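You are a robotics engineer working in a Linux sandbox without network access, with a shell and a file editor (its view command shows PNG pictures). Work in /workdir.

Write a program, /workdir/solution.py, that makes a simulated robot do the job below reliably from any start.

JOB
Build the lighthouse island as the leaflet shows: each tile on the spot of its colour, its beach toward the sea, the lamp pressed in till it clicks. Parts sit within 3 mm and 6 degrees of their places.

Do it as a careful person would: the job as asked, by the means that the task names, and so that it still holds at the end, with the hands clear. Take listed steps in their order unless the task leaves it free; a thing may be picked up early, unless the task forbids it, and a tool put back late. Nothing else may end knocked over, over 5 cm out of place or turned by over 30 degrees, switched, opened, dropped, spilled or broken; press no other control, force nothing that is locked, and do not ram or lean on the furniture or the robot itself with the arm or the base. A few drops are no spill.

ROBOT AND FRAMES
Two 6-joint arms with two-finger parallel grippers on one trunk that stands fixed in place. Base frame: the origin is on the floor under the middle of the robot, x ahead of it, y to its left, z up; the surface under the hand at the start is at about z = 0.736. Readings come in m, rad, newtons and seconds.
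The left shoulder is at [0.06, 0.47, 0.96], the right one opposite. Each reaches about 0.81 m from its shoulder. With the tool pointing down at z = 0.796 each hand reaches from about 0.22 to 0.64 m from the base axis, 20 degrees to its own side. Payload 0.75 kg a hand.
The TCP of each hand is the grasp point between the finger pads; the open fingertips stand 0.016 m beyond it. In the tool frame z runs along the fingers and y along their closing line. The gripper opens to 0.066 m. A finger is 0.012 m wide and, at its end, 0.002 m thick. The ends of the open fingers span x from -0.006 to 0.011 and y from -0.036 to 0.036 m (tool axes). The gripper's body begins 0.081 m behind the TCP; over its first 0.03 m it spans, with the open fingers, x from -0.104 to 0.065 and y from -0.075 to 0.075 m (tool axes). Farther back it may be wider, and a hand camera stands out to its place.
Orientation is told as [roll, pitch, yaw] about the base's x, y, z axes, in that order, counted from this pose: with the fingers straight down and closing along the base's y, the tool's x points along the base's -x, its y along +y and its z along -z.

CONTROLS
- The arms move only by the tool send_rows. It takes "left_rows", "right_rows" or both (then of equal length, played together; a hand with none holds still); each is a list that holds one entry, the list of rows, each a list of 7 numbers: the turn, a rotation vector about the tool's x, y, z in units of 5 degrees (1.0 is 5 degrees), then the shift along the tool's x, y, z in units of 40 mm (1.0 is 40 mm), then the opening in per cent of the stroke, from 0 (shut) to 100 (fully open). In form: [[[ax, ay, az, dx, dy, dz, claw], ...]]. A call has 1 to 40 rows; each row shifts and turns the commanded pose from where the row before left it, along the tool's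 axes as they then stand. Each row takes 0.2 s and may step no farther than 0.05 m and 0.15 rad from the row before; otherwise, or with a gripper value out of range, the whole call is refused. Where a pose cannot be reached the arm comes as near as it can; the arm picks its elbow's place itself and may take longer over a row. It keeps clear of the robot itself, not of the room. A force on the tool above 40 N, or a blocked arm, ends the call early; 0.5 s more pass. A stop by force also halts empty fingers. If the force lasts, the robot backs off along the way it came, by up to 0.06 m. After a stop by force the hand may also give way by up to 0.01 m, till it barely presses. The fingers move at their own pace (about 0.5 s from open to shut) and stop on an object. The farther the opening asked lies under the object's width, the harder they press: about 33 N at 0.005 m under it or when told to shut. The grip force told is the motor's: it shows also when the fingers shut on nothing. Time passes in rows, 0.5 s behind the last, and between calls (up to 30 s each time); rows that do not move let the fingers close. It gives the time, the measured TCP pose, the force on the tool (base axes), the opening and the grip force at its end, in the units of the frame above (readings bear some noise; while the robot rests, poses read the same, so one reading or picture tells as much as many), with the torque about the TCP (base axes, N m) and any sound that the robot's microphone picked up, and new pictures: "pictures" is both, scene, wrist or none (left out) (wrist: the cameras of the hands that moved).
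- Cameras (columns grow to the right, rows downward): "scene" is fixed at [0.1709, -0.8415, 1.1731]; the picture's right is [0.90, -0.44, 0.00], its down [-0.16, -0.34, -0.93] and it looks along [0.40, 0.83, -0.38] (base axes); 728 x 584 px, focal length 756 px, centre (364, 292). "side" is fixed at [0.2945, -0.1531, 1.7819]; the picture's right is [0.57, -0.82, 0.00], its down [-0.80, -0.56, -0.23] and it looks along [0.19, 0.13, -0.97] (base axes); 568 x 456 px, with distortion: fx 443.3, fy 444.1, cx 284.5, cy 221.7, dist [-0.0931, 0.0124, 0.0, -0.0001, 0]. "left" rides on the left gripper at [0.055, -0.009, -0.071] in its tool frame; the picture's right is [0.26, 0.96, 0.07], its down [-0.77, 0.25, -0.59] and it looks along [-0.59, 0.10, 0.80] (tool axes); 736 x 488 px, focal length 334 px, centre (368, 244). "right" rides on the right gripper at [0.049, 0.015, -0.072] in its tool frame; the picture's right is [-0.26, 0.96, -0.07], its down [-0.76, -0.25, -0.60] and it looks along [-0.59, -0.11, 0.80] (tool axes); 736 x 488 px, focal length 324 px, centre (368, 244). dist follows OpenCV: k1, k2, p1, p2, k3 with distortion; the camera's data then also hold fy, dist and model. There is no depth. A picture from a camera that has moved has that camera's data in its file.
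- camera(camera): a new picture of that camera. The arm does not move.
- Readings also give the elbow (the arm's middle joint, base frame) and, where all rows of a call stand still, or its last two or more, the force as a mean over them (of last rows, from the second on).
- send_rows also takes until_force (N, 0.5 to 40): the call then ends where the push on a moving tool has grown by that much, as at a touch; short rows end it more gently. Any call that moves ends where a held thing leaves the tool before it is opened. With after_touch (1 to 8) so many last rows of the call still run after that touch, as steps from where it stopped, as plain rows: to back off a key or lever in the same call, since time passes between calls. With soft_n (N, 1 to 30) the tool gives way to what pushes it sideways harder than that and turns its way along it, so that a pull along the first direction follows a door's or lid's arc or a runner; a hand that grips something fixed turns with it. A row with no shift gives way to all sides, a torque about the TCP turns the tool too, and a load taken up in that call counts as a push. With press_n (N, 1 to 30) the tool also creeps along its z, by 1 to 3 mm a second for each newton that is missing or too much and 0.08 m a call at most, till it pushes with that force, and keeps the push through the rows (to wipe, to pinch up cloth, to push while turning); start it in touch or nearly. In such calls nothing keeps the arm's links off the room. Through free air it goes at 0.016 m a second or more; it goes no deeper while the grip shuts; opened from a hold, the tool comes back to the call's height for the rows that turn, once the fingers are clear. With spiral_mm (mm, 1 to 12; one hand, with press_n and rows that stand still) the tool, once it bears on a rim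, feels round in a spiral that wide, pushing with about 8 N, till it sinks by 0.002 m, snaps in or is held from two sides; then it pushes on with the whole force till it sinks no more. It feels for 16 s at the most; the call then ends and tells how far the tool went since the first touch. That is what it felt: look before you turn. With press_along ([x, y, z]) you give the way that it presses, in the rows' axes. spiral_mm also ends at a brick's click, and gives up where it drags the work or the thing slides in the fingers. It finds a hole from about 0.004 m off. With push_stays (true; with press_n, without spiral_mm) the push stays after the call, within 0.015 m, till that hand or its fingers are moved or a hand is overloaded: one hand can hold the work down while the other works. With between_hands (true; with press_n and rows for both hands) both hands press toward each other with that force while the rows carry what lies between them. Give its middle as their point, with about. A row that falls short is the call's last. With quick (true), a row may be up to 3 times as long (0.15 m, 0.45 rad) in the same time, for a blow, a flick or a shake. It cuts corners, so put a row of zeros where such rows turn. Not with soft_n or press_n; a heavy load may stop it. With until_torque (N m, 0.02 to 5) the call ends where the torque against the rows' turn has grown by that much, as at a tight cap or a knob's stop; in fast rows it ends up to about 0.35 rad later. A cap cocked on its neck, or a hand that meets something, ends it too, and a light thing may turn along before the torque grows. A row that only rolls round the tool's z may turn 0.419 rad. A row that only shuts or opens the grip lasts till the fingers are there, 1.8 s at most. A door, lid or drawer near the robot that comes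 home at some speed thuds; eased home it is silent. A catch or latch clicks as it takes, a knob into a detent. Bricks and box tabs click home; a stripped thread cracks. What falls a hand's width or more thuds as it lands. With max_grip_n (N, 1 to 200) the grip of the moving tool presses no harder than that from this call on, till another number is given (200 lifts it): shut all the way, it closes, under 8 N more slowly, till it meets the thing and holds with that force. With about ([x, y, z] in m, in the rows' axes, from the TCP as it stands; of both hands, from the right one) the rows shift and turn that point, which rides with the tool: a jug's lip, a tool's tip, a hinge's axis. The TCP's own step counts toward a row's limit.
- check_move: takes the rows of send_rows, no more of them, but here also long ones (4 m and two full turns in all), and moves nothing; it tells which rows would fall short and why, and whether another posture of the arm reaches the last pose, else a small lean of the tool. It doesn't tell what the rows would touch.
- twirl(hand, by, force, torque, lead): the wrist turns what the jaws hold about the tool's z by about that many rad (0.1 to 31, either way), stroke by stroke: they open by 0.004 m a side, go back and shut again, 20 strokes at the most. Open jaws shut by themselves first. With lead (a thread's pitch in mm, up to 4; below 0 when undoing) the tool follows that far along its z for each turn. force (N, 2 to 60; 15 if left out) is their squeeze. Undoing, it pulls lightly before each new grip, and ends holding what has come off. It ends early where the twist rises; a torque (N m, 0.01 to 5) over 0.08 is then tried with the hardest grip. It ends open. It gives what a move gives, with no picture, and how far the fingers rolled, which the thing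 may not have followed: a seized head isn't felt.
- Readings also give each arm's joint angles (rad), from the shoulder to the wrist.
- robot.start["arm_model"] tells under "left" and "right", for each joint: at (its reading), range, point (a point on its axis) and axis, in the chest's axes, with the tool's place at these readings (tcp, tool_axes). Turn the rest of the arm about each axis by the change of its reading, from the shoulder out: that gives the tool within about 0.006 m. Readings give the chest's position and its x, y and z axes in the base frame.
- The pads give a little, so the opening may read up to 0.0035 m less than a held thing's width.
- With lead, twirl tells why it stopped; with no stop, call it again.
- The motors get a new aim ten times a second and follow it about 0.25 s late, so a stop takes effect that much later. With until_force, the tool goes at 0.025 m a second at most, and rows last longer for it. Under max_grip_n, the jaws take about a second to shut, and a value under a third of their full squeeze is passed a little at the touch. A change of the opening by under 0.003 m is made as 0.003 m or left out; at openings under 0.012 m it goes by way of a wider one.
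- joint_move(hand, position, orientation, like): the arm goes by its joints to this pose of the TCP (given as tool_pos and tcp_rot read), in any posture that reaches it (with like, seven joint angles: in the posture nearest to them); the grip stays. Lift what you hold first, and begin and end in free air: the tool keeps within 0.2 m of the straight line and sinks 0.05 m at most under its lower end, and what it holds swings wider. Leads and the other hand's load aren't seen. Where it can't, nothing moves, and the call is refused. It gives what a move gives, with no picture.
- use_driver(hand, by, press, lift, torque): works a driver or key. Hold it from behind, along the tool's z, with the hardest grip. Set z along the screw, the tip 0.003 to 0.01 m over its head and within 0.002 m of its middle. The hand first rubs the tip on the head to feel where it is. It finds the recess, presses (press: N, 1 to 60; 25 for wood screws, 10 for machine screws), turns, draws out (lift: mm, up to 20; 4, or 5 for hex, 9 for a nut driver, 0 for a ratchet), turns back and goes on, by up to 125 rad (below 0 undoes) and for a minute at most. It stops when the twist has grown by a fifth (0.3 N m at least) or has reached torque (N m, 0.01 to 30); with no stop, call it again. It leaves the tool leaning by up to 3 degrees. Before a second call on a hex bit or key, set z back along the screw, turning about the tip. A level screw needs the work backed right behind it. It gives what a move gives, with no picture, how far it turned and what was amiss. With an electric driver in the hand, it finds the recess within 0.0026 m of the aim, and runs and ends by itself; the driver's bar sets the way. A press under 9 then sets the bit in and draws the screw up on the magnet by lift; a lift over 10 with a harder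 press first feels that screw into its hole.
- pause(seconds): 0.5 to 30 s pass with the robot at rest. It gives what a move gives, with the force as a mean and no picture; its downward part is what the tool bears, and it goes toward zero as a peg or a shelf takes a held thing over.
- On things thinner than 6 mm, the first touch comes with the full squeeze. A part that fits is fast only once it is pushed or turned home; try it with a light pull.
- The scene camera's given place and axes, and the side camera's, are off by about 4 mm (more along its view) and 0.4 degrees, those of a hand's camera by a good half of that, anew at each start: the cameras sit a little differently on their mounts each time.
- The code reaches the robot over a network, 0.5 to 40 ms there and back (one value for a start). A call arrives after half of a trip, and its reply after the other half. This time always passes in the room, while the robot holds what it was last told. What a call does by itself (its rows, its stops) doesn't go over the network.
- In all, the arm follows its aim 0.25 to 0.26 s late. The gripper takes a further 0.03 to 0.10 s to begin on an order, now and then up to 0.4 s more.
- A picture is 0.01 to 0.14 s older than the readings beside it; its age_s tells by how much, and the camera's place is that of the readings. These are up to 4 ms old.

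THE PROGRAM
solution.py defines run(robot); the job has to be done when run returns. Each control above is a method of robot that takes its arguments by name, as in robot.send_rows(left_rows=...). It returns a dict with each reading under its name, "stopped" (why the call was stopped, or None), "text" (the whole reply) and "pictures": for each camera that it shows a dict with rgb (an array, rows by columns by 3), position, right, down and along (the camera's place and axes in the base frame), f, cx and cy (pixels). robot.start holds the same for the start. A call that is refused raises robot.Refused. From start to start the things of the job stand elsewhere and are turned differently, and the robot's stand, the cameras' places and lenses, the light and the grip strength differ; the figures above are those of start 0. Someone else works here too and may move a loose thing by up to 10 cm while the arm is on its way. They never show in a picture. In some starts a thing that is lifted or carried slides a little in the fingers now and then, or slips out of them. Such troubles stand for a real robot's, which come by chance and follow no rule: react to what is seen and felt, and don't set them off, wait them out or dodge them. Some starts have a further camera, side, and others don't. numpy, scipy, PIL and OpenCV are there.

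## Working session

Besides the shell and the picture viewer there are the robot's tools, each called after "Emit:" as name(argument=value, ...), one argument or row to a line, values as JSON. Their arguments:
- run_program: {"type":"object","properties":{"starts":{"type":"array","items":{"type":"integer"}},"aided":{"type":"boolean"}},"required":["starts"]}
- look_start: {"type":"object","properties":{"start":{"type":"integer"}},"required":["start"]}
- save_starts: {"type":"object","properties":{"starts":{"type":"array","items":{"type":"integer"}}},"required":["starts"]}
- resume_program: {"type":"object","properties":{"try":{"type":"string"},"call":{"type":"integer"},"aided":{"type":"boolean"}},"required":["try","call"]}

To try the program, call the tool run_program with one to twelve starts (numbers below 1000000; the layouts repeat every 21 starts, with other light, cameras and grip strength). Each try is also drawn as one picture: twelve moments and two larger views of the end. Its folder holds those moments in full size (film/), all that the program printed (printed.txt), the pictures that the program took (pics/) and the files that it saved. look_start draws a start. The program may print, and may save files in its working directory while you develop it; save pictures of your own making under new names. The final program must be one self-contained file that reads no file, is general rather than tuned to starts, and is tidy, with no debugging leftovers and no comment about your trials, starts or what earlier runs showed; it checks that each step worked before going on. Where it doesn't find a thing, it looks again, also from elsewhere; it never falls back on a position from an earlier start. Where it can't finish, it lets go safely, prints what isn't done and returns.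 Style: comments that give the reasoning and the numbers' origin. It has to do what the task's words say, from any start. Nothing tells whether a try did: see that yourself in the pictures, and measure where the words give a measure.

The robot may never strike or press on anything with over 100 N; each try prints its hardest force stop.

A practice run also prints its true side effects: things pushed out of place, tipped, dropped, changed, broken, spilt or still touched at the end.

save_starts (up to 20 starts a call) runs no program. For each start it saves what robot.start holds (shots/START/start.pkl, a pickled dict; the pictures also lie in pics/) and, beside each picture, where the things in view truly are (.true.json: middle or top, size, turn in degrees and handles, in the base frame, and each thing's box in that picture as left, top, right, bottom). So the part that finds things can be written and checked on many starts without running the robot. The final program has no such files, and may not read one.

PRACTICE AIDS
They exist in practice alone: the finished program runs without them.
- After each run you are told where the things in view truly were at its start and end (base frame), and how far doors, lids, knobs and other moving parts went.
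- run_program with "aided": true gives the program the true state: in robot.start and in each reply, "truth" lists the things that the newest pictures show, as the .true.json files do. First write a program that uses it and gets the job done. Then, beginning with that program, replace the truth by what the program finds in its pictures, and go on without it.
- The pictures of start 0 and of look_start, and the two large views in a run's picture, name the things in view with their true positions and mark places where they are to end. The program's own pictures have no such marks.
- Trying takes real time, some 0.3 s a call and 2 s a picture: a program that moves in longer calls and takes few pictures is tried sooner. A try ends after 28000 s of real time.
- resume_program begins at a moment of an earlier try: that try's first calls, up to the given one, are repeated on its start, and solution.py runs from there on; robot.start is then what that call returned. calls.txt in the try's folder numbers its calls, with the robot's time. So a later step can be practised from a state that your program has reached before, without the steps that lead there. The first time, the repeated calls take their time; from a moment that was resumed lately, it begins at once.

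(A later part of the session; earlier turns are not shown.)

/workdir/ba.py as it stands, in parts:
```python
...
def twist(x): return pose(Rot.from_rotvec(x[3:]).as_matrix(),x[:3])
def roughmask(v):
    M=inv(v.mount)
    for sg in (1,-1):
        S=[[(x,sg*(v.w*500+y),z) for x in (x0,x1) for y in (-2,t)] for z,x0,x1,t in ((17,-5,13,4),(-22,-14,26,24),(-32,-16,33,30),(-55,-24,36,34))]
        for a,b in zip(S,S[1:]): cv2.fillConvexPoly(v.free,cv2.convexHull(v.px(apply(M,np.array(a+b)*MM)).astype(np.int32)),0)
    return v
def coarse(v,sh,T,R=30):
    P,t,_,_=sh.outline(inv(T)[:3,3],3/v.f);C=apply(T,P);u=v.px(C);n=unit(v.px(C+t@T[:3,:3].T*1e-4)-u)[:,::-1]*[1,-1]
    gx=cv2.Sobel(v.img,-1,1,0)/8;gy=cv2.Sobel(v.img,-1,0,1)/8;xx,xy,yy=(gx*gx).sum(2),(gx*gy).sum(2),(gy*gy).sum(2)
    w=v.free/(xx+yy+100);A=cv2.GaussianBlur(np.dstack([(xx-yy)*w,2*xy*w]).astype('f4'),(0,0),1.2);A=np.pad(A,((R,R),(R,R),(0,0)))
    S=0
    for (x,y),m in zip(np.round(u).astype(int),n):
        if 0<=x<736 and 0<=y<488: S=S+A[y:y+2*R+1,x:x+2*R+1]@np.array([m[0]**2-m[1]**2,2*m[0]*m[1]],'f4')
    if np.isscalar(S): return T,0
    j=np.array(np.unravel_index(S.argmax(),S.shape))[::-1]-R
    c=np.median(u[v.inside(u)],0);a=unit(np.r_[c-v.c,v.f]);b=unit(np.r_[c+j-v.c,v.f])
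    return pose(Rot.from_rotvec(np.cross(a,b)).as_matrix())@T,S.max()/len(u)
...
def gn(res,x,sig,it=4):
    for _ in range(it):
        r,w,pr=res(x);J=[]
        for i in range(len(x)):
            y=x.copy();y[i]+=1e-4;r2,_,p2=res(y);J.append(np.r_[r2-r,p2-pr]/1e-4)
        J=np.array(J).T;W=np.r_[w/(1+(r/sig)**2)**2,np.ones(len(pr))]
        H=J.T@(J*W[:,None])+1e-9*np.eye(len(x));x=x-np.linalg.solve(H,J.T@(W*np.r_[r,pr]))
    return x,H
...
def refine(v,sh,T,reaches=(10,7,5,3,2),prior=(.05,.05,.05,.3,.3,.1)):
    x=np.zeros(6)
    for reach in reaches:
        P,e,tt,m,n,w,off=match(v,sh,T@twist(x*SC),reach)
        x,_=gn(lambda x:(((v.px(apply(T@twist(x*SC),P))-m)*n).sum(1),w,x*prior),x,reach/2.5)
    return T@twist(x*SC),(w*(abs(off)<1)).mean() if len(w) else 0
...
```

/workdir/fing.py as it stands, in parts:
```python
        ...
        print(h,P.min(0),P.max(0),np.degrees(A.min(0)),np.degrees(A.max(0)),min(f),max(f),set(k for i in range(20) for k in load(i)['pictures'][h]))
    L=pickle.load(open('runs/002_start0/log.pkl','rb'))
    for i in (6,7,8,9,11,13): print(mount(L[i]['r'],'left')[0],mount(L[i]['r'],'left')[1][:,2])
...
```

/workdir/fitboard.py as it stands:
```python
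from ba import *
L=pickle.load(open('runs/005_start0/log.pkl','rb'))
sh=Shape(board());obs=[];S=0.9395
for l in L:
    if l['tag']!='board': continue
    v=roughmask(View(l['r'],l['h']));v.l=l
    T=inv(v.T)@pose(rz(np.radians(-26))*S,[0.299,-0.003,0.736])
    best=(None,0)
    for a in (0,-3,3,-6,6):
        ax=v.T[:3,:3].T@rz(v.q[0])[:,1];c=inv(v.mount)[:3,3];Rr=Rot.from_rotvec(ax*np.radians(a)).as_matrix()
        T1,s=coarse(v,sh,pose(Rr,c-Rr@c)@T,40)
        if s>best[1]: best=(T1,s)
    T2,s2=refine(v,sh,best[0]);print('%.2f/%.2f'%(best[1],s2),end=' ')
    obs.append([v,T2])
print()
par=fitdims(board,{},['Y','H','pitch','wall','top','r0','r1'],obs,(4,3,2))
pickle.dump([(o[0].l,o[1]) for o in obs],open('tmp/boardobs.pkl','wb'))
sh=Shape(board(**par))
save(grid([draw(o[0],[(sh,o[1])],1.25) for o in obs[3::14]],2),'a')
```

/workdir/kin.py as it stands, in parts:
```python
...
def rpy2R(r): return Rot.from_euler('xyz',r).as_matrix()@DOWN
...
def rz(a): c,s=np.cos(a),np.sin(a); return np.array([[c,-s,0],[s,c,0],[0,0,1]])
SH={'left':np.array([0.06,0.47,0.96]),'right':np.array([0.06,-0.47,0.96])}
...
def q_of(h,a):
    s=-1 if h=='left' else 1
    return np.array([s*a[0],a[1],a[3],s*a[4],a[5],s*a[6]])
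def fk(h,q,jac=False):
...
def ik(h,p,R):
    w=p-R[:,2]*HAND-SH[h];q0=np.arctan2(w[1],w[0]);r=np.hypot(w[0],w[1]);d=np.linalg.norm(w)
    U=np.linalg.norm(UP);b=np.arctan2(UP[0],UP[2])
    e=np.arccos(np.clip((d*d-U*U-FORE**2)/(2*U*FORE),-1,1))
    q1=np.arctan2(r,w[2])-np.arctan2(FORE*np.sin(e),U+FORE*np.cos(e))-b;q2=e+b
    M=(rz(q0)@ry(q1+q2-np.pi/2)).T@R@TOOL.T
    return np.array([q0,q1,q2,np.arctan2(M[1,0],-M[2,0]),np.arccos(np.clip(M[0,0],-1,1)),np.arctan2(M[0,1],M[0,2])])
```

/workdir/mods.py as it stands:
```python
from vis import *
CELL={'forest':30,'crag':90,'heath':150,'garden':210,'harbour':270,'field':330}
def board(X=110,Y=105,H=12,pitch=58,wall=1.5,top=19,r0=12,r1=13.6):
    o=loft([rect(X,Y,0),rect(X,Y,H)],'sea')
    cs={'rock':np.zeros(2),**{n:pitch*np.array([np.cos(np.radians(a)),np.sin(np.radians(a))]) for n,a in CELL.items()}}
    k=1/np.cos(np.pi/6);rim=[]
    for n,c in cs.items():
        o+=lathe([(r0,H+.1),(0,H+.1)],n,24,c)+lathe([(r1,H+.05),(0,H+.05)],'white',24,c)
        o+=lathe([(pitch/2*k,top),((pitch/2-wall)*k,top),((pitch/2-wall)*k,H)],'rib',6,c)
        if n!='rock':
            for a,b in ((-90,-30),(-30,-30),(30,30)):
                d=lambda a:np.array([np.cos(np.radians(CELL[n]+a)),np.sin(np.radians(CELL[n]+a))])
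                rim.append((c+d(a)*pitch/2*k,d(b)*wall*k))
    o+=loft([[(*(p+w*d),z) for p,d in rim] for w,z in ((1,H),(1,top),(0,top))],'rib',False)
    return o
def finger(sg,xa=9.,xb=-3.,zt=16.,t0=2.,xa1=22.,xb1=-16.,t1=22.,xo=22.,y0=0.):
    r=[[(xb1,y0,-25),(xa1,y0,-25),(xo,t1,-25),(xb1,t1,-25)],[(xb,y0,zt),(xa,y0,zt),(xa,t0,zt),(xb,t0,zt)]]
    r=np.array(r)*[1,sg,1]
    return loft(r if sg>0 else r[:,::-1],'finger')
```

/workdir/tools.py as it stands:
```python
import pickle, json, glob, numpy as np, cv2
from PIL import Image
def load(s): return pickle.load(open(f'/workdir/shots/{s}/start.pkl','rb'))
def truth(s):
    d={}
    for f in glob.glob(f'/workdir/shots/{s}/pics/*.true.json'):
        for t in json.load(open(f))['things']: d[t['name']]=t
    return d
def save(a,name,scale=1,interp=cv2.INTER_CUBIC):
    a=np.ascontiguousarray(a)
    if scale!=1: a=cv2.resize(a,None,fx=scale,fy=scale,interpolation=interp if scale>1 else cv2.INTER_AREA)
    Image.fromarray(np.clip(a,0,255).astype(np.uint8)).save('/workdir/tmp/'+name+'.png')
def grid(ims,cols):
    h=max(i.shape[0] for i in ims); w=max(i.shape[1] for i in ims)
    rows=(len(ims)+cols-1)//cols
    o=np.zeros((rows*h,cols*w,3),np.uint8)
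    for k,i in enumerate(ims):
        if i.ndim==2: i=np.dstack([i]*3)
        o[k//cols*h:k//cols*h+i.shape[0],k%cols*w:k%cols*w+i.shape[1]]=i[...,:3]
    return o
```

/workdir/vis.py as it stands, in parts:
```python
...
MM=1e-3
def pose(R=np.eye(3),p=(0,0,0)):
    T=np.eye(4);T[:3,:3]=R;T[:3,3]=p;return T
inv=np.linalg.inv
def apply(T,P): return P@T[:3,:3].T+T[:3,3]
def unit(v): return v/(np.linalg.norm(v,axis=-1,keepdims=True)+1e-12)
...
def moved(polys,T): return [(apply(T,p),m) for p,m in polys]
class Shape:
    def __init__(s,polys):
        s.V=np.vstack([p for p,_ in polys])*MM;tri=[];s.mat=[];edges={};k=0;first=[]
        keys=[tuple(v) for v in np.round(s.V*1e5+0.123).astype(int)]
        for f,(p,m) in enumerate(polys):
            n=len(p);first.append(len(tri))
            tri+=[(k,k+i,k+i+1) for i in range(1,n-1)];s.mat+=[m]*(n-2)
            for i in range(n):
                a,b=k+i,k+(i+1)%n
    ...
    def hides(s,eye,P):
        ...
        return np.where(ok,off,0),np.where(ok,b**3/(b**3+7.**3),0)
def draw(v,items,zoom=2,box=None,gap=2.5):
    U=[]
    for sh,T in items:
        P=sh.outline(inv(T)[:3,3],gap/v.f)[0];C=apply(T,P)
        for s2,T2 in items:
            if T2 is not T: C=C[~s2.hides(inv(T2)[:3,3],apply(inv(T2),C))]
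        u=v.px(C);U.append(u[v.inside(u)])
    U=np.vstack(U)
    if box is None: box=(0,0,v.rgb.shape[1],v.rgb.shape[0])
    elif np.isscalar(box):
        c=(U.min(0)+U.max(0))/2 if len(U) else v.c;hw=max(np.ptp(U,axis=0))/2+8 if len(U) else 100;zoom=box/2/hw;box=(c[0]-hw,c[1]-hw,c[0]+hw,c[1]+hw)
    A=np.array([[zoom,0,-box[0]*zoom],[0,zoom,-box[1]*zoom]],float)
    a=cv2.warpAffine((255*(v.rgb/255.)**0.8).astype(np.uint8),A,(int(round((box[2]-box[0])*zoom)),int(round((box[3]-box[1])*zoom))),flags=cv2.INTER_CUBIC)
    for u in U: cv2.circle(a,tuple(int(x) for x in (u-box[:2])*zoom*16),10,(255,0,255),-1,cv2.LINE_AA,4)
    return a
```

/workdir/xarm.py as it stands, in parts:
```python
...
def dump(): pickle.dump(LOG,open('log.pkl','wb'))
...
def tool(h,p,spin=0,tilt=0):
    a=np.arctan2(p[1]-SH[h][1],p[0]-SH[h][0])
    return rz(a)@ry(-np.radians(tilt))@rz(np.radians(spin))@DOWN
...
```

View /workdir/tmp/a.png

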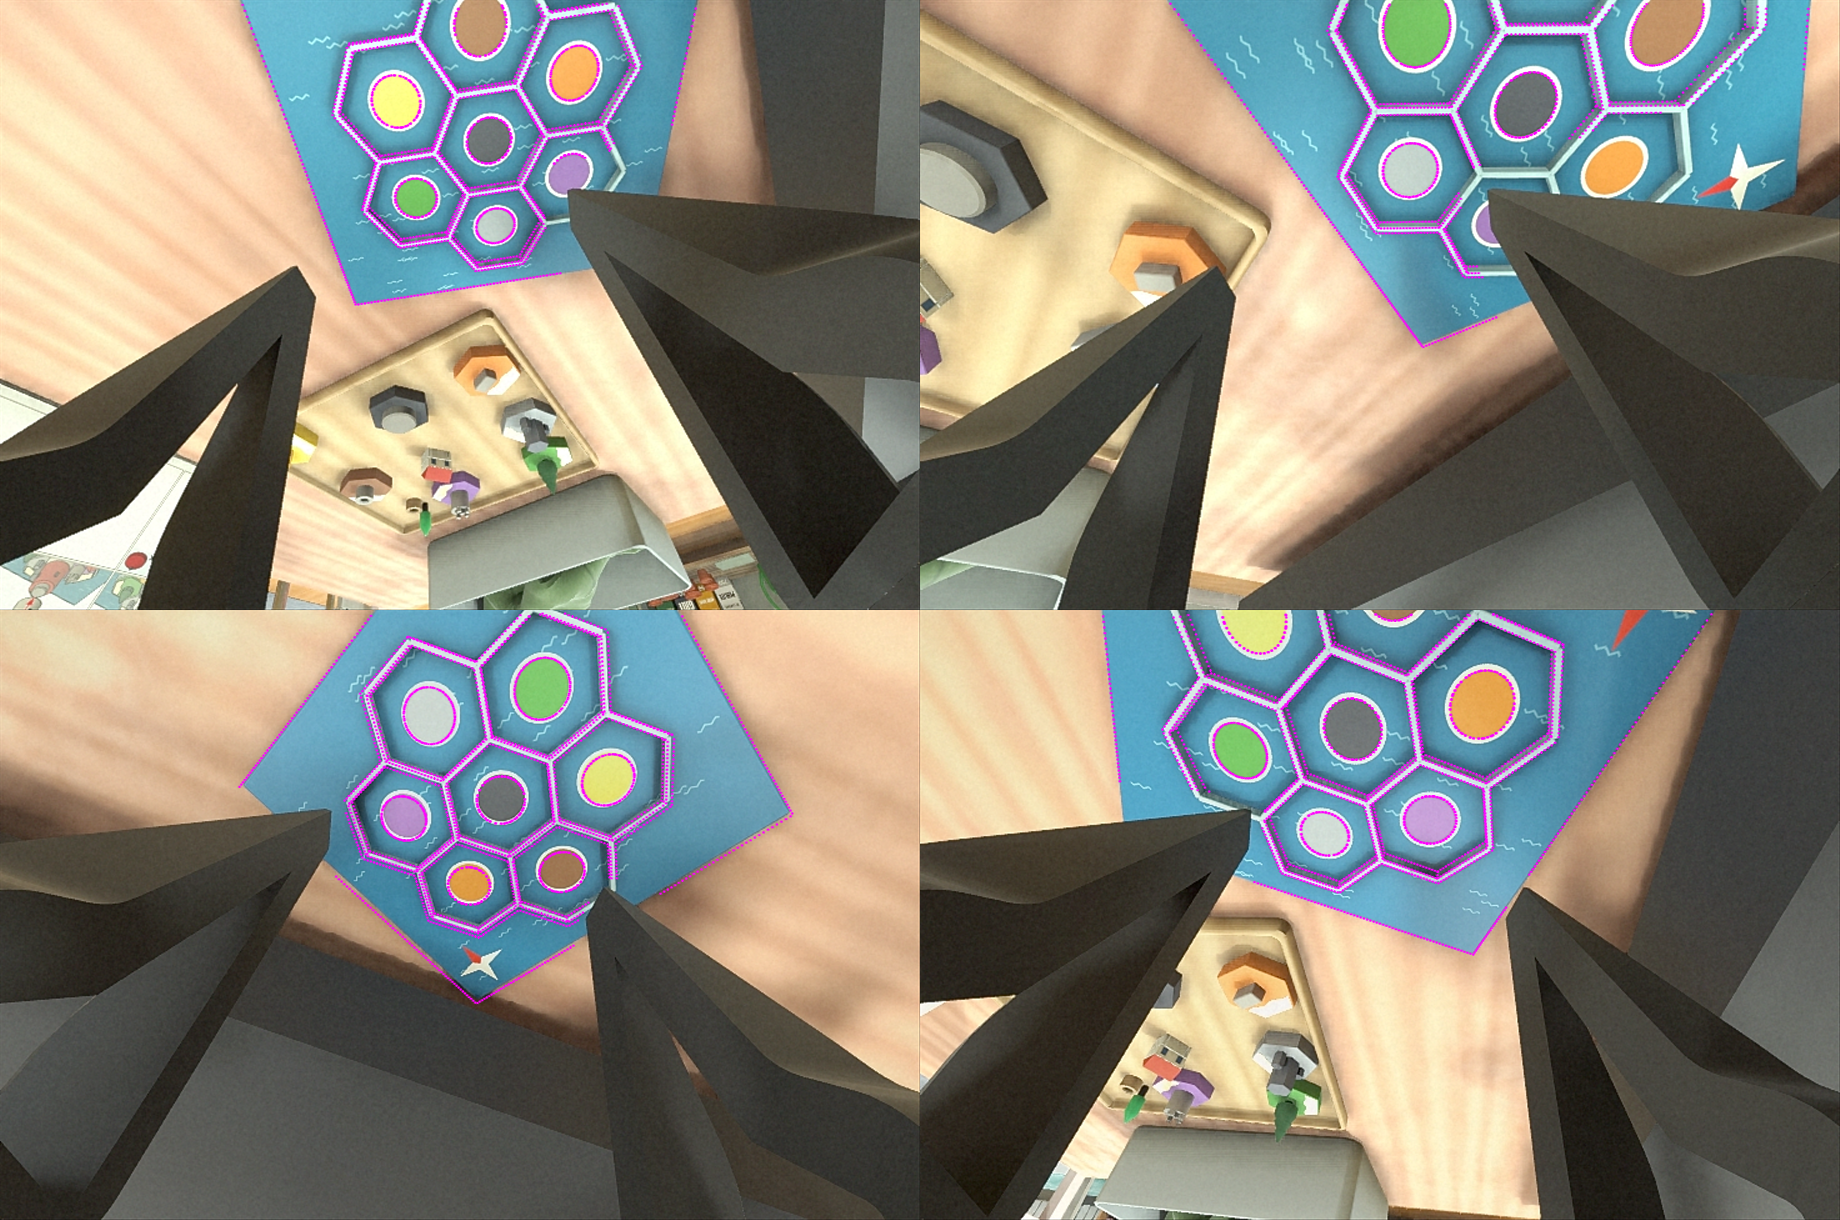

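```bash
cd /workdir && python3 - <<'EOF'
s=open('vis.py').read()
s=s[:s.index('class Shape')]+'''
PAINT={'wood':(215,175,120),'sea':(60,145,180),'rib':(175,210,215),'white':(235,232,222),'rock':(80,85,95),'forest':(80,170,70),'crag':(150,160,170),
 'heath':(150,95,190),'garden':(235,140,55),'harbour':(170,105,70),'field':(245,220,60),'sand':(240,235,205),'stone':(170,170,162),'hay':(225,170,40),
 'pine':(45,110,65),'slate':(105,112,122),'red':(210,55,50),'window':(50,55,65),'beacon':(25,175,95),'black':(55,58,60),'brass':(225,190,70),'lamp':(255,230,40),
 'glass':(170,180,170),'finger':(50,48,45)}
OPP=np.array([[1/3,1/3,1/3],[1.,-1,0],[.5,.5,-1]],'f4').T*np.array([1,1.3,1.1],'f4')
def tone(rgb): return np.log(np.asarray(rgb,'f4')+25)@OPP
class Shape:
    def __init__(s,polys):
        s.V=np.vstack([p for p,_ in polys])*MM;tri=[];s.mat=[];edges={};k=0
        keys=[tuple(v) for v in np.round(s.V*1e5+0.123).astype(int)]
        for p,m in polys:
            n=len(p)
            for i in range(n):
                a,b=k+i,k+(i+1)%n
                edges.setdefault(frozenset((keys[a],keys[b])),[a,b]).append(len(tri))
            tri+=[(k,k+i,k+i+1) for i in range(1,n-1)];s.mat+=[m]*(n-2);k+=n
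        s.tri=np.array(tri);C=s.V[s.tri];s.N=unit(np.cross(C[:,1]-C[:,0],C[:,2]-C[:,0]));s.D=(s.N*C[:,0]).sum(1)
        E=np.array([(e[0],e[1],e[2],e[-1]) for e in edges.values()]);s.E=E[:,:2];s.EF=E[:,2:]
        s.crease=(E[:,2]==E[:,3])|((s.N[E[:,2]]*s.N[E[:,3]]).sum(1)<0.8)
        s.mid=(s.V.min(0)+s.V.max(0))/2;s.rad=np.linalg.norm(s.V-s.mid,axis=1).max();s.mat=np.array(s.mat)
        s.solid=s.mat!='glass'
        s.tone=tone(np.array([PAINT[m] for m in s.mat])*(0.62+0.38*s.N[:,2:].clip(-0.4,1)))
    def cast(s,eye,d):
        """nearness (1 = at the ray's end, more = nearer) and face of the first hit"""
        c=s.mid-eye;near=np.flatnonzero(c@c-(unit(d)@c)**2<s.rad**2);out=np.zeros(len(d));face=np.zeros(len(d),int)
        front=np.flatnonzero(s.N@eye-s.D>1e-6)
        if len(near) and len(front):
            M=inv((s.V[s.tri[front]]-eye).transpose(0,2,1)).astype('f4');D=d[near].astype('f4')
            a,b,c=D@M[:,0].T,D@M[:,1].T,D@M[:,2].T
            t=(a+b+c)*(np.minimum(np.minimum(a,b),c)>-1e-3);j=t.argmax(1)
            out[near]=t[np.arange(len(j)),j];face[near]=front[j]
        return out,face
    def outline(s,eye,gap):
        front=(s.N@eye>s.D);a,b=front[s.EF].T
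        e=np.flatnonzero((a!=b)|(s.crease&(a|b)))
        A,B=s.V[s.E[e,0]],s.V[s.E[e,1]]
        ang=np.linalg.norm(unit(A-eye)-unit(B-eye),axis=1)+1e-9;cum=np.cumsum(ang)
        at=np.arange(gap/2,cum[-1],gap);i=np.searchsorted(cum,at);t=(cum[i]-at)/ang[i]
        return A[i]+(B-A)[i]*t[:,None],unit(B-A)[i],e[i],t
def cast(scene,d):
    near=np.zeros(len(d));col=np.tile(tone(PAINT['wood']),(len(d),1))
    for sh,T in scene:
        I=inv(T);t,f=sh.cast(I[:3,3],d@I[:3,:3].T);hit=t>near
        near[hit]=t[hit];col[hit]=sh.tone[f[hit]]
    return near,col
class View:
    def __init__(s,r,h):
        c=r['pictures'][h];s.rgb=c['rgb'];s.f=c['f'];s.c=np.array([c['cx'],c['cy']])-0.5;s.h=h;s.r=r
        s.T=pose(Rot.from_matrix(np.array([c['right'],c['down'],c['along']]).T).as_matrix(),c['position'])
        s.img=cv2.GaussianBlur(tone(s.rgb),(0,0),0.7)
        if h in SH:
            s.tool=pose(rpy2R(r[h+'_tcp_rot']),r[h+'_tool_pos']);s.mount=inv(s.tool)@s.T;s.w=r[h+'_grip_width'];s.q=q_of(h,r[h+'_joint angles'])
        s.free=np.ones(s.rgb.shape[:2],np.uint8)
    def px(s,C): return C[...,:2]/np.maximum(C[...,2:],1e-3)*s.f+s.c
    def ray(s,u): return np.c_[(u-s.c)/s.f,np.ones(len(u))]
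    def inside(s,u):
        H,W=s.free.shape;x,y=np.round(u).astype(int).T
        return (x>2)&(y>2)&(x<W-3)&(y<H-3)&(s.free[y.clip(0,H-1),x.clip(0,W-1)]>0)
    def samples(s,sh,T,others=(),gap=3):
        P,t,e,tt=sh.outline(inv(T)[:3,3],gap/s.f);C=apply(T,P);scene=[(sh,T),*others]
        ok=s.inside(s.px(C));ok[ok]=cast(scene,C[ok]-unit(C[ok])*8e-4)[0]<1
        P,t,e,tt,C=P[ok],t[ok],e[ok],tt[ok],C[ok];u=s.px(C)
        n=unit(s.px(C+t@T[:3,:3].T*1e-4)-u)[:,::-1]*[1,-1]
        step=cast(scene,s.ray(u+n))[1]-cast(scene,s.ray(u-n))[1]
        return P,n,step,e,tt
    def edges(s,u,n,step,reach):
        k=np.arange(-reach-1,reach+1.01,0.5);t=n[:,::-1]*[1,-1]
        prof=0
        for o in (-1.2,0,1.2):
            m=((u+o*t)[:,None]+k[:,None]*n[:,None]).astype('f4');prof=prof+cv2.remap(s.img,m,None,cv2.INTER_CUBIC,borderMode=cv2.BORDER_REPLICATE)/3
        G=prof[:,2:]-prof[:,:-2];g=np.linalg.norm(G,axis=2);k=k[2:-2]
        sure=np.minimum((step**2).sum(1)/0.05,2.5)[:,None]
        like=np.exp(sure*((unit(G)*unit(step)[:,None]).sum(2)-1))[:,1:-1]
        lin=np.exp(prof@inv(OPP));lin=np.linalg.norm(lin[:,2:]-lin[:,:-2],axis=2)
        a,b,c=lin[:,:-2],lin[:,1:-1],lin[:,2:];g=g[:,1:-1]
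        sc=np.where((b>=a)&(b>c),g/(g+0.25)*like*np.exp(-(k/reach)**2),0);j=sc.argmax(1);i=np.arange(len(u))
        a,b,c,g=a[i,j],b[i,j],c[i,j],g[i,j]
        off=k[j]+0.25*(a-c)/np.minimum(a-2*b+c,-1e-6)
        ok=sc[i,j]>0
        return np.where(ok,off,0),np.where(ok,like[i,j]*g**3/(g**3+0.045**3),0)
    def field(s,blur=1.2):
        gx=cv2.Sobel(s.img,-1,1,0)/8;gy=cv2.Sobel(s.img,-1,0,1)/8;xx,xy,yy=(gx*gx).sum(2),(gx*gy).sum(2),(gy*gy).sum(2)
        w=s.free/(xx+yy+0.07**2);r=np.sqrt(w)[...,None]
        return cv2.GaussianBlur(np.dstack([(xx-yy)*w,2*xy*w,gx*r,gy*r]).astype('f4'),(0,0),blur)
def probe(n,step):
    k=np.minimum((step**2).sum(1)/0.15,0.8)[:,None];d=unit(step)
    return np.c_[(1-k)*np.c_[n[:,0]**2-n[:,1]**2,2*n[:,0]*n[:,1]],k*n[:,:1]*d,k*n[:,1:]*d].astype('f4')
'''+s[s.index('def draw'):]
s=s.replace('''        P=sh.outline(inv(T)[:3,3],gap/v.f)[0];C=apply(T,P)
        for s2,T2 in items:
            if T2 is not T: C=C[~s2.hides(inv(T2)[:3,3],apply(inv(T2),C))]
        u=v.px(C);U.append(u[v.inside(u)])
''','''        U.append(v.px(apply(T,v.samples(sh,T,[o for o in items if o[0] is not sh],gap)[0])))
''')
open('vis.py','w').write(s)
s=open('ba.py').read()
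s=s[:s.index('def coarse')]+'''def coarse(v,sh,T,R=30,blur=1.5):
    P,n,step,_,_=v.samples(sh,T);u=v.px(apply(T,P))
    if len(u)<5: return T,0
    A=np.pad(v.field(blur),((R,R),(R,R),(0,0)));S=0
    for (x,y),m in zip(np.round(u).astype(int),probe(n,step)): S=S+A[y:y+2*R+1,x:x+2*R+1]@m
    j=np.array(np.unravel_index(S.argmax(),S.shape))[::-1]-R
    c=np.median(u,0);a=unit(np.r_[c-v.c,v.f]);b=unit(np.r_[c+j-v.c,v.f])
    return pose(Rot.from_rotvec(np.cross(a,b)).as_matrix())@T,S.max()/len(u)
def match(v,sh,T,reach,gap=3,others=()):
    P,n,step,e,tt=v.samples(sh,T,others,gap);u=v.px(apply(T,P))
    if len(u)==0: return P,e,tt,u,u,np.zeros(0),np.zeros(0)
    off,w=v.edges(u,n,step,reach)
    return P,e,tt,u+off[:,None]*n,n,w,off
'''+s[s.index('def gn'):]
open('ba.py','w').write(s)
EOF
sed -i 's/pitch=58,wall=1.5,top=19,r0=12,r1=13.6/pitch=56.6,wall=1.4,top=18.8,r0=13,r1=15/' mods.py; export OMP_NUM_THREADS=1; time python3 fitboard.py
cat > flex.py <<'EOF'
from ba import *
O=pickle.load(open('tmp/boardobs.pkl','rb'));S=0.9395
B=pose(rz(np.radians(-26))*S,[0.299,-0.003,0.736])
for l,T in O:
    v=View(l['r'],l['h']);tool=B@inv(T)@inv(v.mount);A=rz(-v.q[0])
    print(l['h'][0],v.q,'dp',A@(tool[:3,3]-v.tool[:3,3])*1e3,'dr',np.degrees(A@Rot.from_matrix(tool[:3,:3]@v.tool[:3,:3].T).as_rotvec()),'dq',np.round((ik(v.h,tool[:3,3],tool[:3,:3])-v.q)*1e3).astype(int),l['dir'].astype(int))
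EOF
python3 flex.py
```

```text
0.60/0.70 0.60/0.75 0.56/0.73 0.64/0.76 0.59/0.73 0.48/0.73 0.64/0.80 0.54/0.70 0.63/0.78 0.59/0.72 0.62/0.81 0.45/0.71 0.61/0.78 0.40/0.68 0.61/0.77 0.50/0.77 0.62/0.79 0.57/0.76 0.64/0.81 0.52/0.75 0.52/0.75 0.52/0.75 0.57/0.76 0.45/0.74 0.63/0.76 0.45/0.73 0.12/0.65 0.23/0.72 0.09/0.18 0.19/0.74 0.11/0.16 0.32/0.74 0.11/0.20 0.33/0.73 0.13/0.73 0.19/0.72 0.12/0.16 0.17/0.70 0.07/0.13 0.17/0.75 0.07/0.10 0.12/0.73 0.12/0.20 0.13/0.70 0.08/0.65 0.30/0.76 0.11/0.14 0.12/0.13 0.11/0.70 0.24/0.70 0.10/0.18 0.18/0.76 
board Y=104.98, H=9.89, pitch=56.34, wall=1.32, top=16.63, r0=13.13, r1=15.15 | sd [0.01 0.04 0.   0.   0.04 0.   0.  ] | inl [0.76 0.76 0.75 0.77 0.76 0.76 0.8  0.72 0.79 0.73 0.81 0.72 0.78 0.7  0.8  0.77 0.8  0.77 0.81 0.78 0.75 0.75 0.76 0.75 0.78 0.73 0.69 0.75 0.23 0.75 0.18 0.75 0.23 0.74 0.73 0.72 0.21 0.71 0.13
 0.75 0.1  0.73 0.26 0.73 0.68 0.77 0.16 0.13 0.72 0.73 0.23 0.76]
r [1.05 0.28 2.19 0.   0.16 0.34] dp [-0.64 -2.92 -1.29] dr [-0.   -0.86 -0.17] dq [ -7   0  16  12 -33 -16] [ 1  1  1 -1 -1  1]
r [ 1.04  0.76  0.97  0.    1.39 -0.23] dp [ 1.27 -0.8  -2.06] dr [ 1.35 -1.09  0.99] dq [ -9 -10  26  24 -37 -33] [ 1  1  1 -1 -1 -1]
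r [ 1.06  0.93  0.95 -0.    1.23 -0.25] dp [ 1.69 -0.69 -2.11] dr [ 1.2  -1.05  0.79] dq [ -8  -6  20  24 -33 -28] [ 1  1  1 -1 -1 -1]
r [ 1.03  0.56  1.27 -0.    1.28 -0.21] dp [ 0.47 -0.63 -2.23] dr [ 1.34 -1.09  0.8 ] dq [-10  -9  27  26 -36 -31] [-1  1  1 -1 -1  1]
r [ 1.13  0.34  2.07 -0.01  0.31  0.28] dp [ 0.07 -1.83 -1.4 ] dr [ 0.17 -0.92 -0.05] dq [ -7   0  15  19 -30 -22] [ 1  1  1 -1 -1  1]
r [ 1.09  0.76  1.12 -0.01  1.24 -2.6 ] dp [ 2.43  4.43 -1.91] dr [ 1.56 -1.11  0.77] dq [ -2  -1  12  29 -29 -22] [ 1  1  1 -1 -1 -1]
r [ 1.04  0.48  1.48  0.    0.93 -0.13] dp [ 0.64 -1.22 -1.3 ] dr [ 0.8  -1.1   0.58] dq [ -9  -6  18  23 -32 -29] [ 1  1  1 -1 -1  1]
r [1.18 0.69 1.18 0.   1.24 1.  ] dp [-1.52  1.7  -2.22] dr [ 1.22 -1.04  0.78] dq [ -5 -17  38  22 -39 -24] [ 1  1  1  1 -1  1]
r [ 1.13  0.28  1.69 -0.    0.8   0.11] dp [ 0.08 -0.79 -0.78] dr [ 0.56 -1.11  0.49] dq [ -6  -8  20  22 -32 -25] [-1  1  1  1 -1 -1]
r [1.14 0.71 1.24 0.   1.17 0.58] dp [-0.59  0.74 -2.34] dr [ 1.09 -0.99  0.68] dq [ -5 -12  31  19 -36 -23] [-1  1  1  1 -1  1]
r [ 1.01  0.11  2.13 -0.01  0.38  0.31] dp [-0.8  -2.55 -1.38] dr [ 0.22 -1.02  0.1 ] dq [-10  -3  19  28 -34 -34] [-1  1  1  1 -1 -1]
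r [1.03 0.59 1.22 0.01 1.31 2.32] dp [-2.1   3.73 -1.81] dr [ 1.65 -1.09  0.83] dq [ -4 -19  41  31 -40 -26] [-1  1  1  1 -1  1]
r [ 1.1   0.41  1.71  0.    0.86 -0.2 ] dp [ 1.03 -0.28 -1.76] dr [ 0.79 -1.02  0.38] dq [ -7  -3  16  22 -30 -28] [ 1  1  1  1 -1 -1]
r [1.18 0.64 1.42 0.   1.06 2.15] dp [-1.59  4.64 -2.35] dr [ 1.25 -1.07  0.58] dq [  0 -11  32  26 -38 -22] [ 1  1  1  1 -1  1]
r [ 1.07  0.03  2.23 -0.01  0.3   0.23] dp [-0.43 -2.25 -0.82] dr [ 0.07 -0.95 -0.05] dq [ -9  -2  17  21 -30 -25] [-1  1  1  1 -1 -1]
r [ 1.09  0.52  1.45 -0.    1.15 -2.24] dp [ 2.44  4.32 -2.27] dr [ 1.45 -1.27  0.64] dq [ -1  -3  13  29 -32 -24] [ 1  1  1 -1 -1 -1]
r [ 1.15  0.36  1.78 -0.01  0.62  0.07] dp [ 0.7  -1.05 -1.02] dr [ 0.39 -0.99  0.25] dq [ -5  -3  13  18 -29 -21] [ 1  1  1 -1 -1  1]
r [ 1.06  0.94  0.75 -0.01  1.4  -1.35] dp [ 4.12  1.37 -2.05] dr [ 1.48 -1.04  1.03] dq [ -7   6  -1  29 -24 -28] [-1  1  1 -1 -1 -1]
r [ 1.11  0.14  1.98 -0.01  0.55  0.07] dp [ 0.2  -1.38 -0.8 ] dr [ 0.29 -1.03  0.19] dq [ -6  -3  15  15 -29 -18] [ 1  1  1 -1 -1  1]
r [ 1.1   0.94  0.89 -0.01  1.29 -1.2 ] dp [ 3.76  1.36 -1.87] dr [ 1.26 -1.19  0.8 ] dq [ -5   1   4  25 -25 -26] [ 1  1  1 -1 -1 -1]
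r [ 1.07  0.36  2.09 -0.06  0.08 -0.19] dp [ 1.14 -3.6   0.31] dr [-0.13 -0.94 -0.25] dq [ -8   0   8   5 -26  -9] [ 1  1  1 -1 -1  1]
r [ 0.99  0.59  1.18 -0.    1.35 -2.04] dp [ 2.68  2.97 -2.19] dr [ 1.56 -1.17  0.91] dq [ -5  -2  12  30 -31 -26] [ 1  1  1 -1 -1 -1]
r [ 1.05  0.22  2.19 -0.05  0.15 -0.15] dp [ 0.65 -3.15  0.1 ] dr [-0.   -0.95 -0.15] dq [ -9  -1  10  22 -27 -25] [ 1  1  1 -1 -1  1]
r [ 1.15  0.67  1.26 -0.01  1.19 -2.25] dp [ 2.95  4.59 -1.97] dr [ 1.41 -1.16  0.71] dq [ -2  -1  11  27 -29 -23] [ 1  1  1 -1 -1 -1]
r [ 1.2   0.18  2.   -0.02  0.5   0.35] dp [-0.08 -0.87 -0.98] dr [ 0.33 -0.97  0.22] dq [ -7  -4  16  23 -29 -28] [ 1  1  1 -1 -1  1]
r [ 1.2   0.69  1.19 -0.01  1.24 -2.24] dp [ 3.44  5.22 -1.77] dr [ 1.23 -1.16  0.8 ] dq [  2   0   6  24 -27 -18] [ 1  1  1 -1 -1 -1]
l [-1.15  0.4   1.94 -0.    0.54  0.12] dp [ 1.94  1.96 -4.65] dr [ 4.13  1.72 -7.49] dq [-13  25 -28  74  30  70] [-1  1  1  1 -1  1]
l [-1.02  0.84  1.05  0.    1.26  1.36] dp [ 2.22  3.34 -3.87] dr [ 4.23  1.92 -5.71] dq [-22  42 -64  77  54  56] [ 1  1  1  1 -1  1]
l [-1.06  0.51  1.72  0.01  0.56  0.14] dp [ 0.51 -0.2  -5.38] dr [ 4.29  1.08 -4.81] dq [-19  19 -15  93  15   7] [-1  1  1  1 -1 -1]
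l [-1.07  0.63  1.31  0.01  1.2   1.1 ] dp [ 2.65  4.15 -2.96] dr [ 4.3   2.01 -6.  ] dq [-22  35 -51  78  49  57] [-1  1  1  1 -1  1]
l [-1.09  0.36  1.74  0.01  0.84 -0.33] dp [ 0.88  1.74 -3.19] dr [ 5.42  2.18 -1.21] dq [-38  28 -36 123  51 -78] [-1  1  1  1 -1 -1]
l [-1.09  0.66  1.13  0.01  1.35  1.86] dp [ 1.56  3.81 -3.34] dr [ 4.39  2.08 -5.36] dq [-21  38 -53  76  51  57] [-1  1  1  1 -1  1]
l [-1.08  0.44  1.88  0.01  0.58 -0.23] dp [ 1.23  0.04 -4.43] dr [ 4.95  2.   -3.51] dq [-34  26 -33 133  44 -64] [-1  1  1  1 -1 -1]
l [-1.09  0.99  0.71  0.01  1.4   2.21] dp [ 0.23  2.46 -4.12] dr [ 4.7   2.1  -4.92] dq [-22  55 -90  80  72  57] [-1  1  1  1 -1  1]
l [-1.1   0.7   1.11  0.    1.26 -0.31] dp [ 2.35  5.81 -3.29] dr [ 4.69  1.78 -5.48] dq [-17  35 -50  82  44  59] [-1  1  1  1 -1 -1]
l [-1.08  1.02  0.64  0.01  1.47  0.36] dp [ 2.75  4.57 -3.6 ] dr [ 4.39  2.05 -4.77] dq [ -18   87 -159   78  105   65] [ 1  1  1  1 -1  1]
l [-1.06  0.36  1.66  0.01  0.96  0.13] dp [ 0.82  1.18 -2.64] dr [ 5.72  2.11 -2.65] dq [-40  26 -33 114  47 -40] [ 1  1  1  1 -1 -1]
l [-1.    0.68  1.25  0.01  1.22  0.81] dp [ 3.26  4.42 -3.04] dr [ 4.27  2.03 -5.93] dq [-20  40 -58  77  52  60] [ 1  1  1  1 -1  1]
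l [-1.04  0.37  1.96  0.01  0.32 -0.28] dp [ 1.98  1.51 -3.32] dr [ 0.53  1.4  -0.4 ] dq [  2  17 -28   7  33   5] [-1  1  1  1 -1 -1]
l [-1.03  0.56  1.28 -0.01  1.3  -1.3 ] dp [ 1.17  7.18 -2.79] dr [ 4.65  1.67 -5.59] dq [-19  27 -34  86  35  56] [ 1  1  1 -1 -1 -1]
l [-1.07  0.42  1.88 -0.    0.4  -0.12] dp [-1.85  1.39 -9.98] dr [ 0.22  4.65 -0.01] dq [  1  41 -57   8  97  -6] [ 1  1  1 -1 -1  1]
l [-1.17  0.67  1.11 -0.    1.37 -0.33] dp [ 2.28  6.57 -3.05] dr [ 4.61  1.84 -5.27] dq [-18  35 -52  82  45  60] [-1  1  1 -1 -1 -1]
l [-1.11  0.77  1.06 -0.    1.26 -0.02] dp [ 2.91  5.6  -3.35] dr [ 4.07  1.95 -4.16] dq [-14  43 -68  71  59  41] [ 1  1  1 -1 -1  1]
l [-1.02  0.89  1.07 -0.    1.19 -1.43] dp [ 0.42  6.34 -3.4 ] dr [ 4.5   1.7  -6.04] dq [-17  30 -45  85  44  56] [ 1  1  1 -1 -1 -1]
l [-1.02  0.36  1.9   0.    0.49  0.22] dp [ 2.19 -0.67 -4.31] dr [ 4.98  1.77 -7.  ] dq [-19  24 -31  81  37  59] [ 1  1  1 -1 -1  1]
l [-1.15  0.64  1.26 -0.    1.23 -2.43] dp [-0.84  5.99 -3.06] dr [ 4.63  1.8  -5.93] dq [-21  22 -25  86  35  55] [ 1  1  1 -1 -1 -1]
l [-1.18  0.36  1.68 -0.    0.88  0.23] dp [ 2.04  2.27 -1.79] dr [ 4.17  2.92 -1.04] dq [-26  35 -56  89  73 -46] [ 1  1  1 -1 -1  1]
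l [-1.16  0.68  1.43  0.01  1.03  0.55] dp [ 2.66  6.66 -3.76] dr [4.62 0.46 1.33] dq [-18  21 -25  92  14 -89] [ 1  1  1  1 -1  1]
l [-1.04  0.09  2.04  0.01  0.45 -0.2 ] dp [ 2.41  0.26 -5.08] dr [ 5.6   1.6  -6.49] dq [-13  24 -22  70  24  75] [ 1  1  1  1 -1 -1]
l [-1.2   0.91  1.   -0.    1.23 -1.94] dp [-1.13  6.52 -3.97] dr [ 4.44  1.81 -5.86] dq [-17  26 -36  83  39  59] [ 1  1  1 -1 -1 -1]
l [-1.08  0.57  1.58 -0.    0.79 -0.12] dp [ 1.69  2.11 -3.66] dr [ 4.64  2.17 -4.5 ] dq [-23  31 -44  91  52   7] [ 1  1  1 -1 -1  1]
l [-1.07  0.79  1.05 -0.    1.31 -1.52] dp [ 0.72  6.72 -3.2 ] dr [ 4.66  1.83 -5.52] dq [-18  32 -47  83  45  59] [ 1  1  1 -1 -1 -1]
real	0m30.867s
user	0m26.042s
sys	0m4.789s
```

```bash
cd /workdir && cat > flex.py <<'EOF'
from ba import *
from scipy.optimize import least_squares
O=pickle.load(open('tmp/boardobs.pkl','rb'));S=0.9395
sh=Shape(board(H=10,pitch=56.35,wall=1.32,top=16.7,r0=13.1,r1=15.15))
D=[]
for l,T in O:
    v=roughmask(View(l['r'],l['h']));T,s=refine(v,sh,T,(3,2,2))
    if s>0.5: v.q=ik(v.h,v.tool[:3,3],v.tool[:3,:3]) if v.q[4]>0.5 else v.q;D.append((v.h,v.q,v.T,v.mount,T,l['dir']))
pickle.dump(D,open('tmp/D.pkl','wb'))
EOF
cat > flex2.py <<'EOF'
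from ba import *
from scipy.optimize import least_squares
D=pickle.load(open('tmp/D.pkl','rb'));S=0.9395
M={}
for h in SH:
    ms=[inv(pose(*fk(h,d[1])[::-1]))@d[2] for d in D if d[0]==h];M[h]=pose(Rot.from_matrix([m[:3,:3] for m in ms]).mean().as_matrix(),np.mean([m[:3,3] for m in ms],0))
    print(h,'mount scatter',np.std([m[:3,3] for m in ms],0)*1e3,np.std([Rot.from_matrix(m[:3,:3]@M[h][:3,:3].T).as_rotvec() for m in ms],0)*1e3)
def run(useflex,useback,fromcam):
  def res(x,show=False):
    out=[];B=pose(rz(np.radians(-26)+x[3]*1e-3)*S*(1+x[4]*1e-3),np.array([0.299,-0.003,0.736])+x[:3]*1e-3)
    for h,q,Tc,m,T,d in D:
        y=x[5:26] if h=='left' else x[26:]
        if fromcam: t=Tc@inv(M[h]);q=ik(h,t[:3,3],t[:3,:3])
        J=fk(h,q,True)[2];dq=y[:6].copy();dq[[1,2,4]]+=useflex*y[12:15]*(-J[2,[1,2,4]]-[.5,.3,0]);dq+=useback*y[15:21]*d
        p,R=fk(h,q+dq*1e-3);tool=pose(R,p)@twist(y[6:12]*1e-3)
        cam=B@inv(T);cam[:3,:3]/=(1+x[4]*1e-3);t2=cam@inv(M[h]);A=rz(-q[0])
        out.append(np.r_[A@(t2[:3,3]-tool[:3,3])*1e3,A@Rot.from_matrix(t2[:3,:3]@tool[:3,:3].T).as_rotvec()*1e3])
    out=np.array(out)
    if show: return out
    pr=np.r_[[50]*6,[2]*3,[4]*3,[100]*3,[10]*6]
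    return np.r_[(out/[.3,.3,.3,1.5,1.5,1.5]).ravel(),x[5:26]/pr,x[26:]/pr,x[:5]/50]
  x=least_squares(res,np.zeros(47),loss='soft_l1').x;o=res(x,True)
  print(useflex,useback,fromcam,'rms',o.std(0),'max',abs(o).max(0),'\n board',x[:5],'\n L',x[5:26].round(1),'\n R',x[26:].round(1))
run(0,0,0);run(0,0,1);run(1,0,1);run(1,1,1)
EOF
export OMP_NUM_THREADS=1; python3 flex.py; python3 flex2.py
```

```text
left mount scatter [0.16 0.16 0.21] [0.68 1.08 0.57]
right mount scatter [0.18 0.15 0.16] [0.85 0.99 0.8 ]
0 0 0 rms [0.25 0.33 0.31 1.88 1.4  0.96] max [0.72 0.82 0.81 5.44 3.98 2.15] 
 board [-1.67  4.97  4.   11.35 -4.26] 
 L [-18.3  11.   -8.4  82.9  30.6  46.2  -1.8   0.9  -2.8   1.6  -2.    0.2   0.   -0.   -0.   -0.    0.    0.   -0.   -0.    0. ] 
 R [  3.1  -0.7  -4.7  25.6 -14.2 -29.7  -0.1  -2.8   0.7   1.9   1.   -0.2   0.    0.    0.    0.    0.    0.    0.    0.    0. ]
0 0 1 rms [0.24 0.29 0.3  1.86 1.28 0.65] max [0.92 0.72 0.99 5.76 3.61 2.08] 
 board [-1.48  4.72  3.71 10.93 -5.05] 
 L [-17.8  12.7  -9.5  82.   29.1  47.3  -1.8   0.9  -3.    1.4  -1.9   0.2  -0.   -0.   -0.   -0.   -0.   -0.   -0.    0.   -0. ] 
 R [  2.7  -0.4  -4.5  25.1 -13.6 -29.3  -0.1  -2.8   0.9   1.8   0.4  -0.2   0.    0.    0.    0.    0.    0.    0.    0.    0. ]
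1 0 1 rms [0.21 0.29 0.24 1.86 1.42 0.65] max [0.72 0.77 0.57 5.88 4.03 2.13] 
 board [-1.16  4.61  1.61 10.76 -6.42] 
 L [-17.4  16.6  -9.   82.   25.9  47.6  -1.9   0.9  -2.4   1.3  -1.9   0.2 -17.4  33.8 -26.6  -0.   -0.   -0.   -0.   -0.   -0. ] 
 R [  2.    0.8  -2.7  25.1 -16.7 -29.8  -0.2  -2.8   2.3   1.6   0.   -0.2  -7.5  13.2   4.9   0.    0.    0.    0.    0.    0. ]
1 1 1 rms [0.22 0.29 0.24 1.83 1.39 0.64] max [0.72 0.81 0.57 5.71 3.98 2.12] 
 board [-1.17  4.58  1.57 10.72 -6.36] 
 L [-17.5  16.2  -8.7  82.1  24.9  47.6  -1.9   0.9  -2.4   1.3  -1.8   0.2 -17.6  34.4 -29.1   0.1   0.6  -0.3  -0.2  -0.9  -0.1] 
 R [  1.9   0.6  -2.4  25.1 -16.1 -29.9  -0.2  -2.8   2.4   1.6   0.1  -0.2  -7.3  12.5   4.4   0.1   0.   -0.1  -0.3   0.6  -0.1]
```

```bash
cd /workdir && cat >> mods.py <<'EOF'
def fingers(w=66.,**k):
    return sum([moved(finger(sg,**k),pose(p=(0,sg*w/2,0))) for sg in (1,-1)],[])
EOF
cat > fitfing.py <<'EOF'
from ba import *
from scipy.optimize import least_squares
V=[];key=[]
for i in range(20):
    for h in SH: V.append(View(load(i),h));key.append((i,h))
L=pickle.load(open('runs/002_start0/log.pkl','rb'))
for i in (7,8,9): V.append(View(L[i]['r'],'left'));key.append((0,'left'))
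L=pickle.load(open('runs/004_start0/log.pkl','rb'))
for i in (2,3,15): V.append(View(L[i]['r'],'right'));key.append((0,'right'))
print([round(v.w,3) for v in V])
ks=sorted(set(key));ki=[ks.index(k) for k in key]
par=dict(xa=9.,xb=-3.,zt=16.,t0=2.,xa1=20.,xb1=-9.,t1=22.,xo=20.,y0=0.);names=list(par);p=np.array(list(par.values()));p0=p.copy()
X=np.zeros((len(ks),3))
for reach in (20,14,10,6,3,2):
    Ms=[];shs=[]
    for v,k in zip(V,ki):
        sh=Shape(fingers(v.w*1e3+1e-2,**dict(zip(names,p))));T=inv(v.mount)@pose(p=X[k]*MM)
        P,n,step,e,tt=v.samples(sh,T,(),3);ok=(np.linalg.norm(step,axis=1)>.5)&(P[:,2]>-0.012);P,n,step,e,tt=[a[ok] for a in (P,n,step,e,tt)]
        u=v.px(apply(T,P));off,w=v.edges(u,n,step*[1,.3,.3],reach);Ms.append((sh.E[e],tt,u+off[:,None]*n,n,w,off,np.sign(P[:,1])))
    def res(x):
        p=x[:len(names)];X=x[len(names):].reshape(-1,3);V0=np.vstack([a for a,_ in fingers(0,**dict(zip(names,p)))])*MM;R=[]
        for v,k,(E,tt,m,n,w,off,sg) in zip(V,ki,Ms):
            P=V0[E[:,0]]+(V0[E[:,1]]-V0[E[:,0]])*tt[:,None]+np.outer(np.where(E[:,0]<len(V0)/2,1,-1),[0,v.w/2,0])+X[k]*MM
            R.append(((v.px(apply(inv(v.mount),P))-m)*n).sum(1))
        return np.concatenate(R),np.concatenate([m[4] for m in Ms])*.3,np.r_[(p-p0)/5,X.ravel()/1.5]
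    x,H=gn(res,np.r_[p,X.ravel()],reach/2);p=x[:len(names)];X=x[len(names):].reshape(-1,3)
    print(reach,dict(zip(names,p.round(2).tolist())),X.std(0),X[:2].ravel())
print(np.array([(m[4]*(abs(m[5])<1)).mean() for m in Ms]), np.sqrt(np.diag(inv(H)))[:21])
save(grid([draw(V[i],[(Shape(fingers(V[i].w*1e3+.01,**dict(zip(names,p)))),inv(V[i].mount)@pose(p=X[ki[i]]*MM))],1.3,(130,110,600,400)) for i in (2,5,8,41,42,44)],3),'a')
EOF
export OMP_NUM_THREADS=1; time python3 fitfing.py
```

```text
[0.066, 0.066, 0.066, 0.066, 0.066, 0.066, 0.066, 0.066, 0.066, 0.066, 0.066, 0.066, 0.066, 0.066, 0.066, 0.066, 0.066, 0.066, 0.066, 0.066, 0.066, 0.066, 0.066, 0.066, 0.066, 0.066, 0.066, 0.066, 0.066, 0.066, 0.066, 0.066, 0.066, 0.066, 0.066, 0.066, 0.066, 0.066, 0.066, 0.066, 0.066, 0.033, 0.0, 0.02, 0.02, 0.02]
20 {'xa': 9.15, 'xb': -0.82, 'zt': 14.43, 't0': 2.21, 'xa1': 41.08, 'xb1': -7.54, 't1': 22.06, 'xo': 16.37, 'y0': -0.64} [1.79 1.67 2.24] [ 1.94 -0.96  0.22 -0.72  2.46 -0.65]Traceback (most recent call last):
  File "/workdir/fitfing.py", line 19, in <module>
    u=v.px(apply(T,P));off,w=v.edges(u,n,step*[1,.3,.3],reach);Ms.append((sh.E[e],tt,u+off[:,None]*n,n,w,off,np.sign(P[:,1])))
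                             ~~~~~~~^^^^^^^^^^^^^^^^^^^^^^^^^^
  File "/workdir/vis.py", line 96, in edges
    m=((u+o*t)[:,None]+k[:,None]*n[:,None]).astype('f4');prof=prof+cv2.remap(s.img,m,None,cv2.INTER_CUBIC,borderMode=cv2.BORDER_REPLICATE)/3
                                                                   ~~~~~~~~~^^^^^^^^^^^^^^^^^^^^^^^^^^^^^^^^^^^^^^^^^^^^^^^^^^^^^^^^^^^^^^
cv2.error: OpenCV(4.12.0) /io/opencv/modules/imgproc/src/imgwarp.cpp:1703: error: (-215:Assertion failed) !_map1.empty() in function 'remap'


real	0m1.888s
user	0m1.619s
sys	0m0.244s
```

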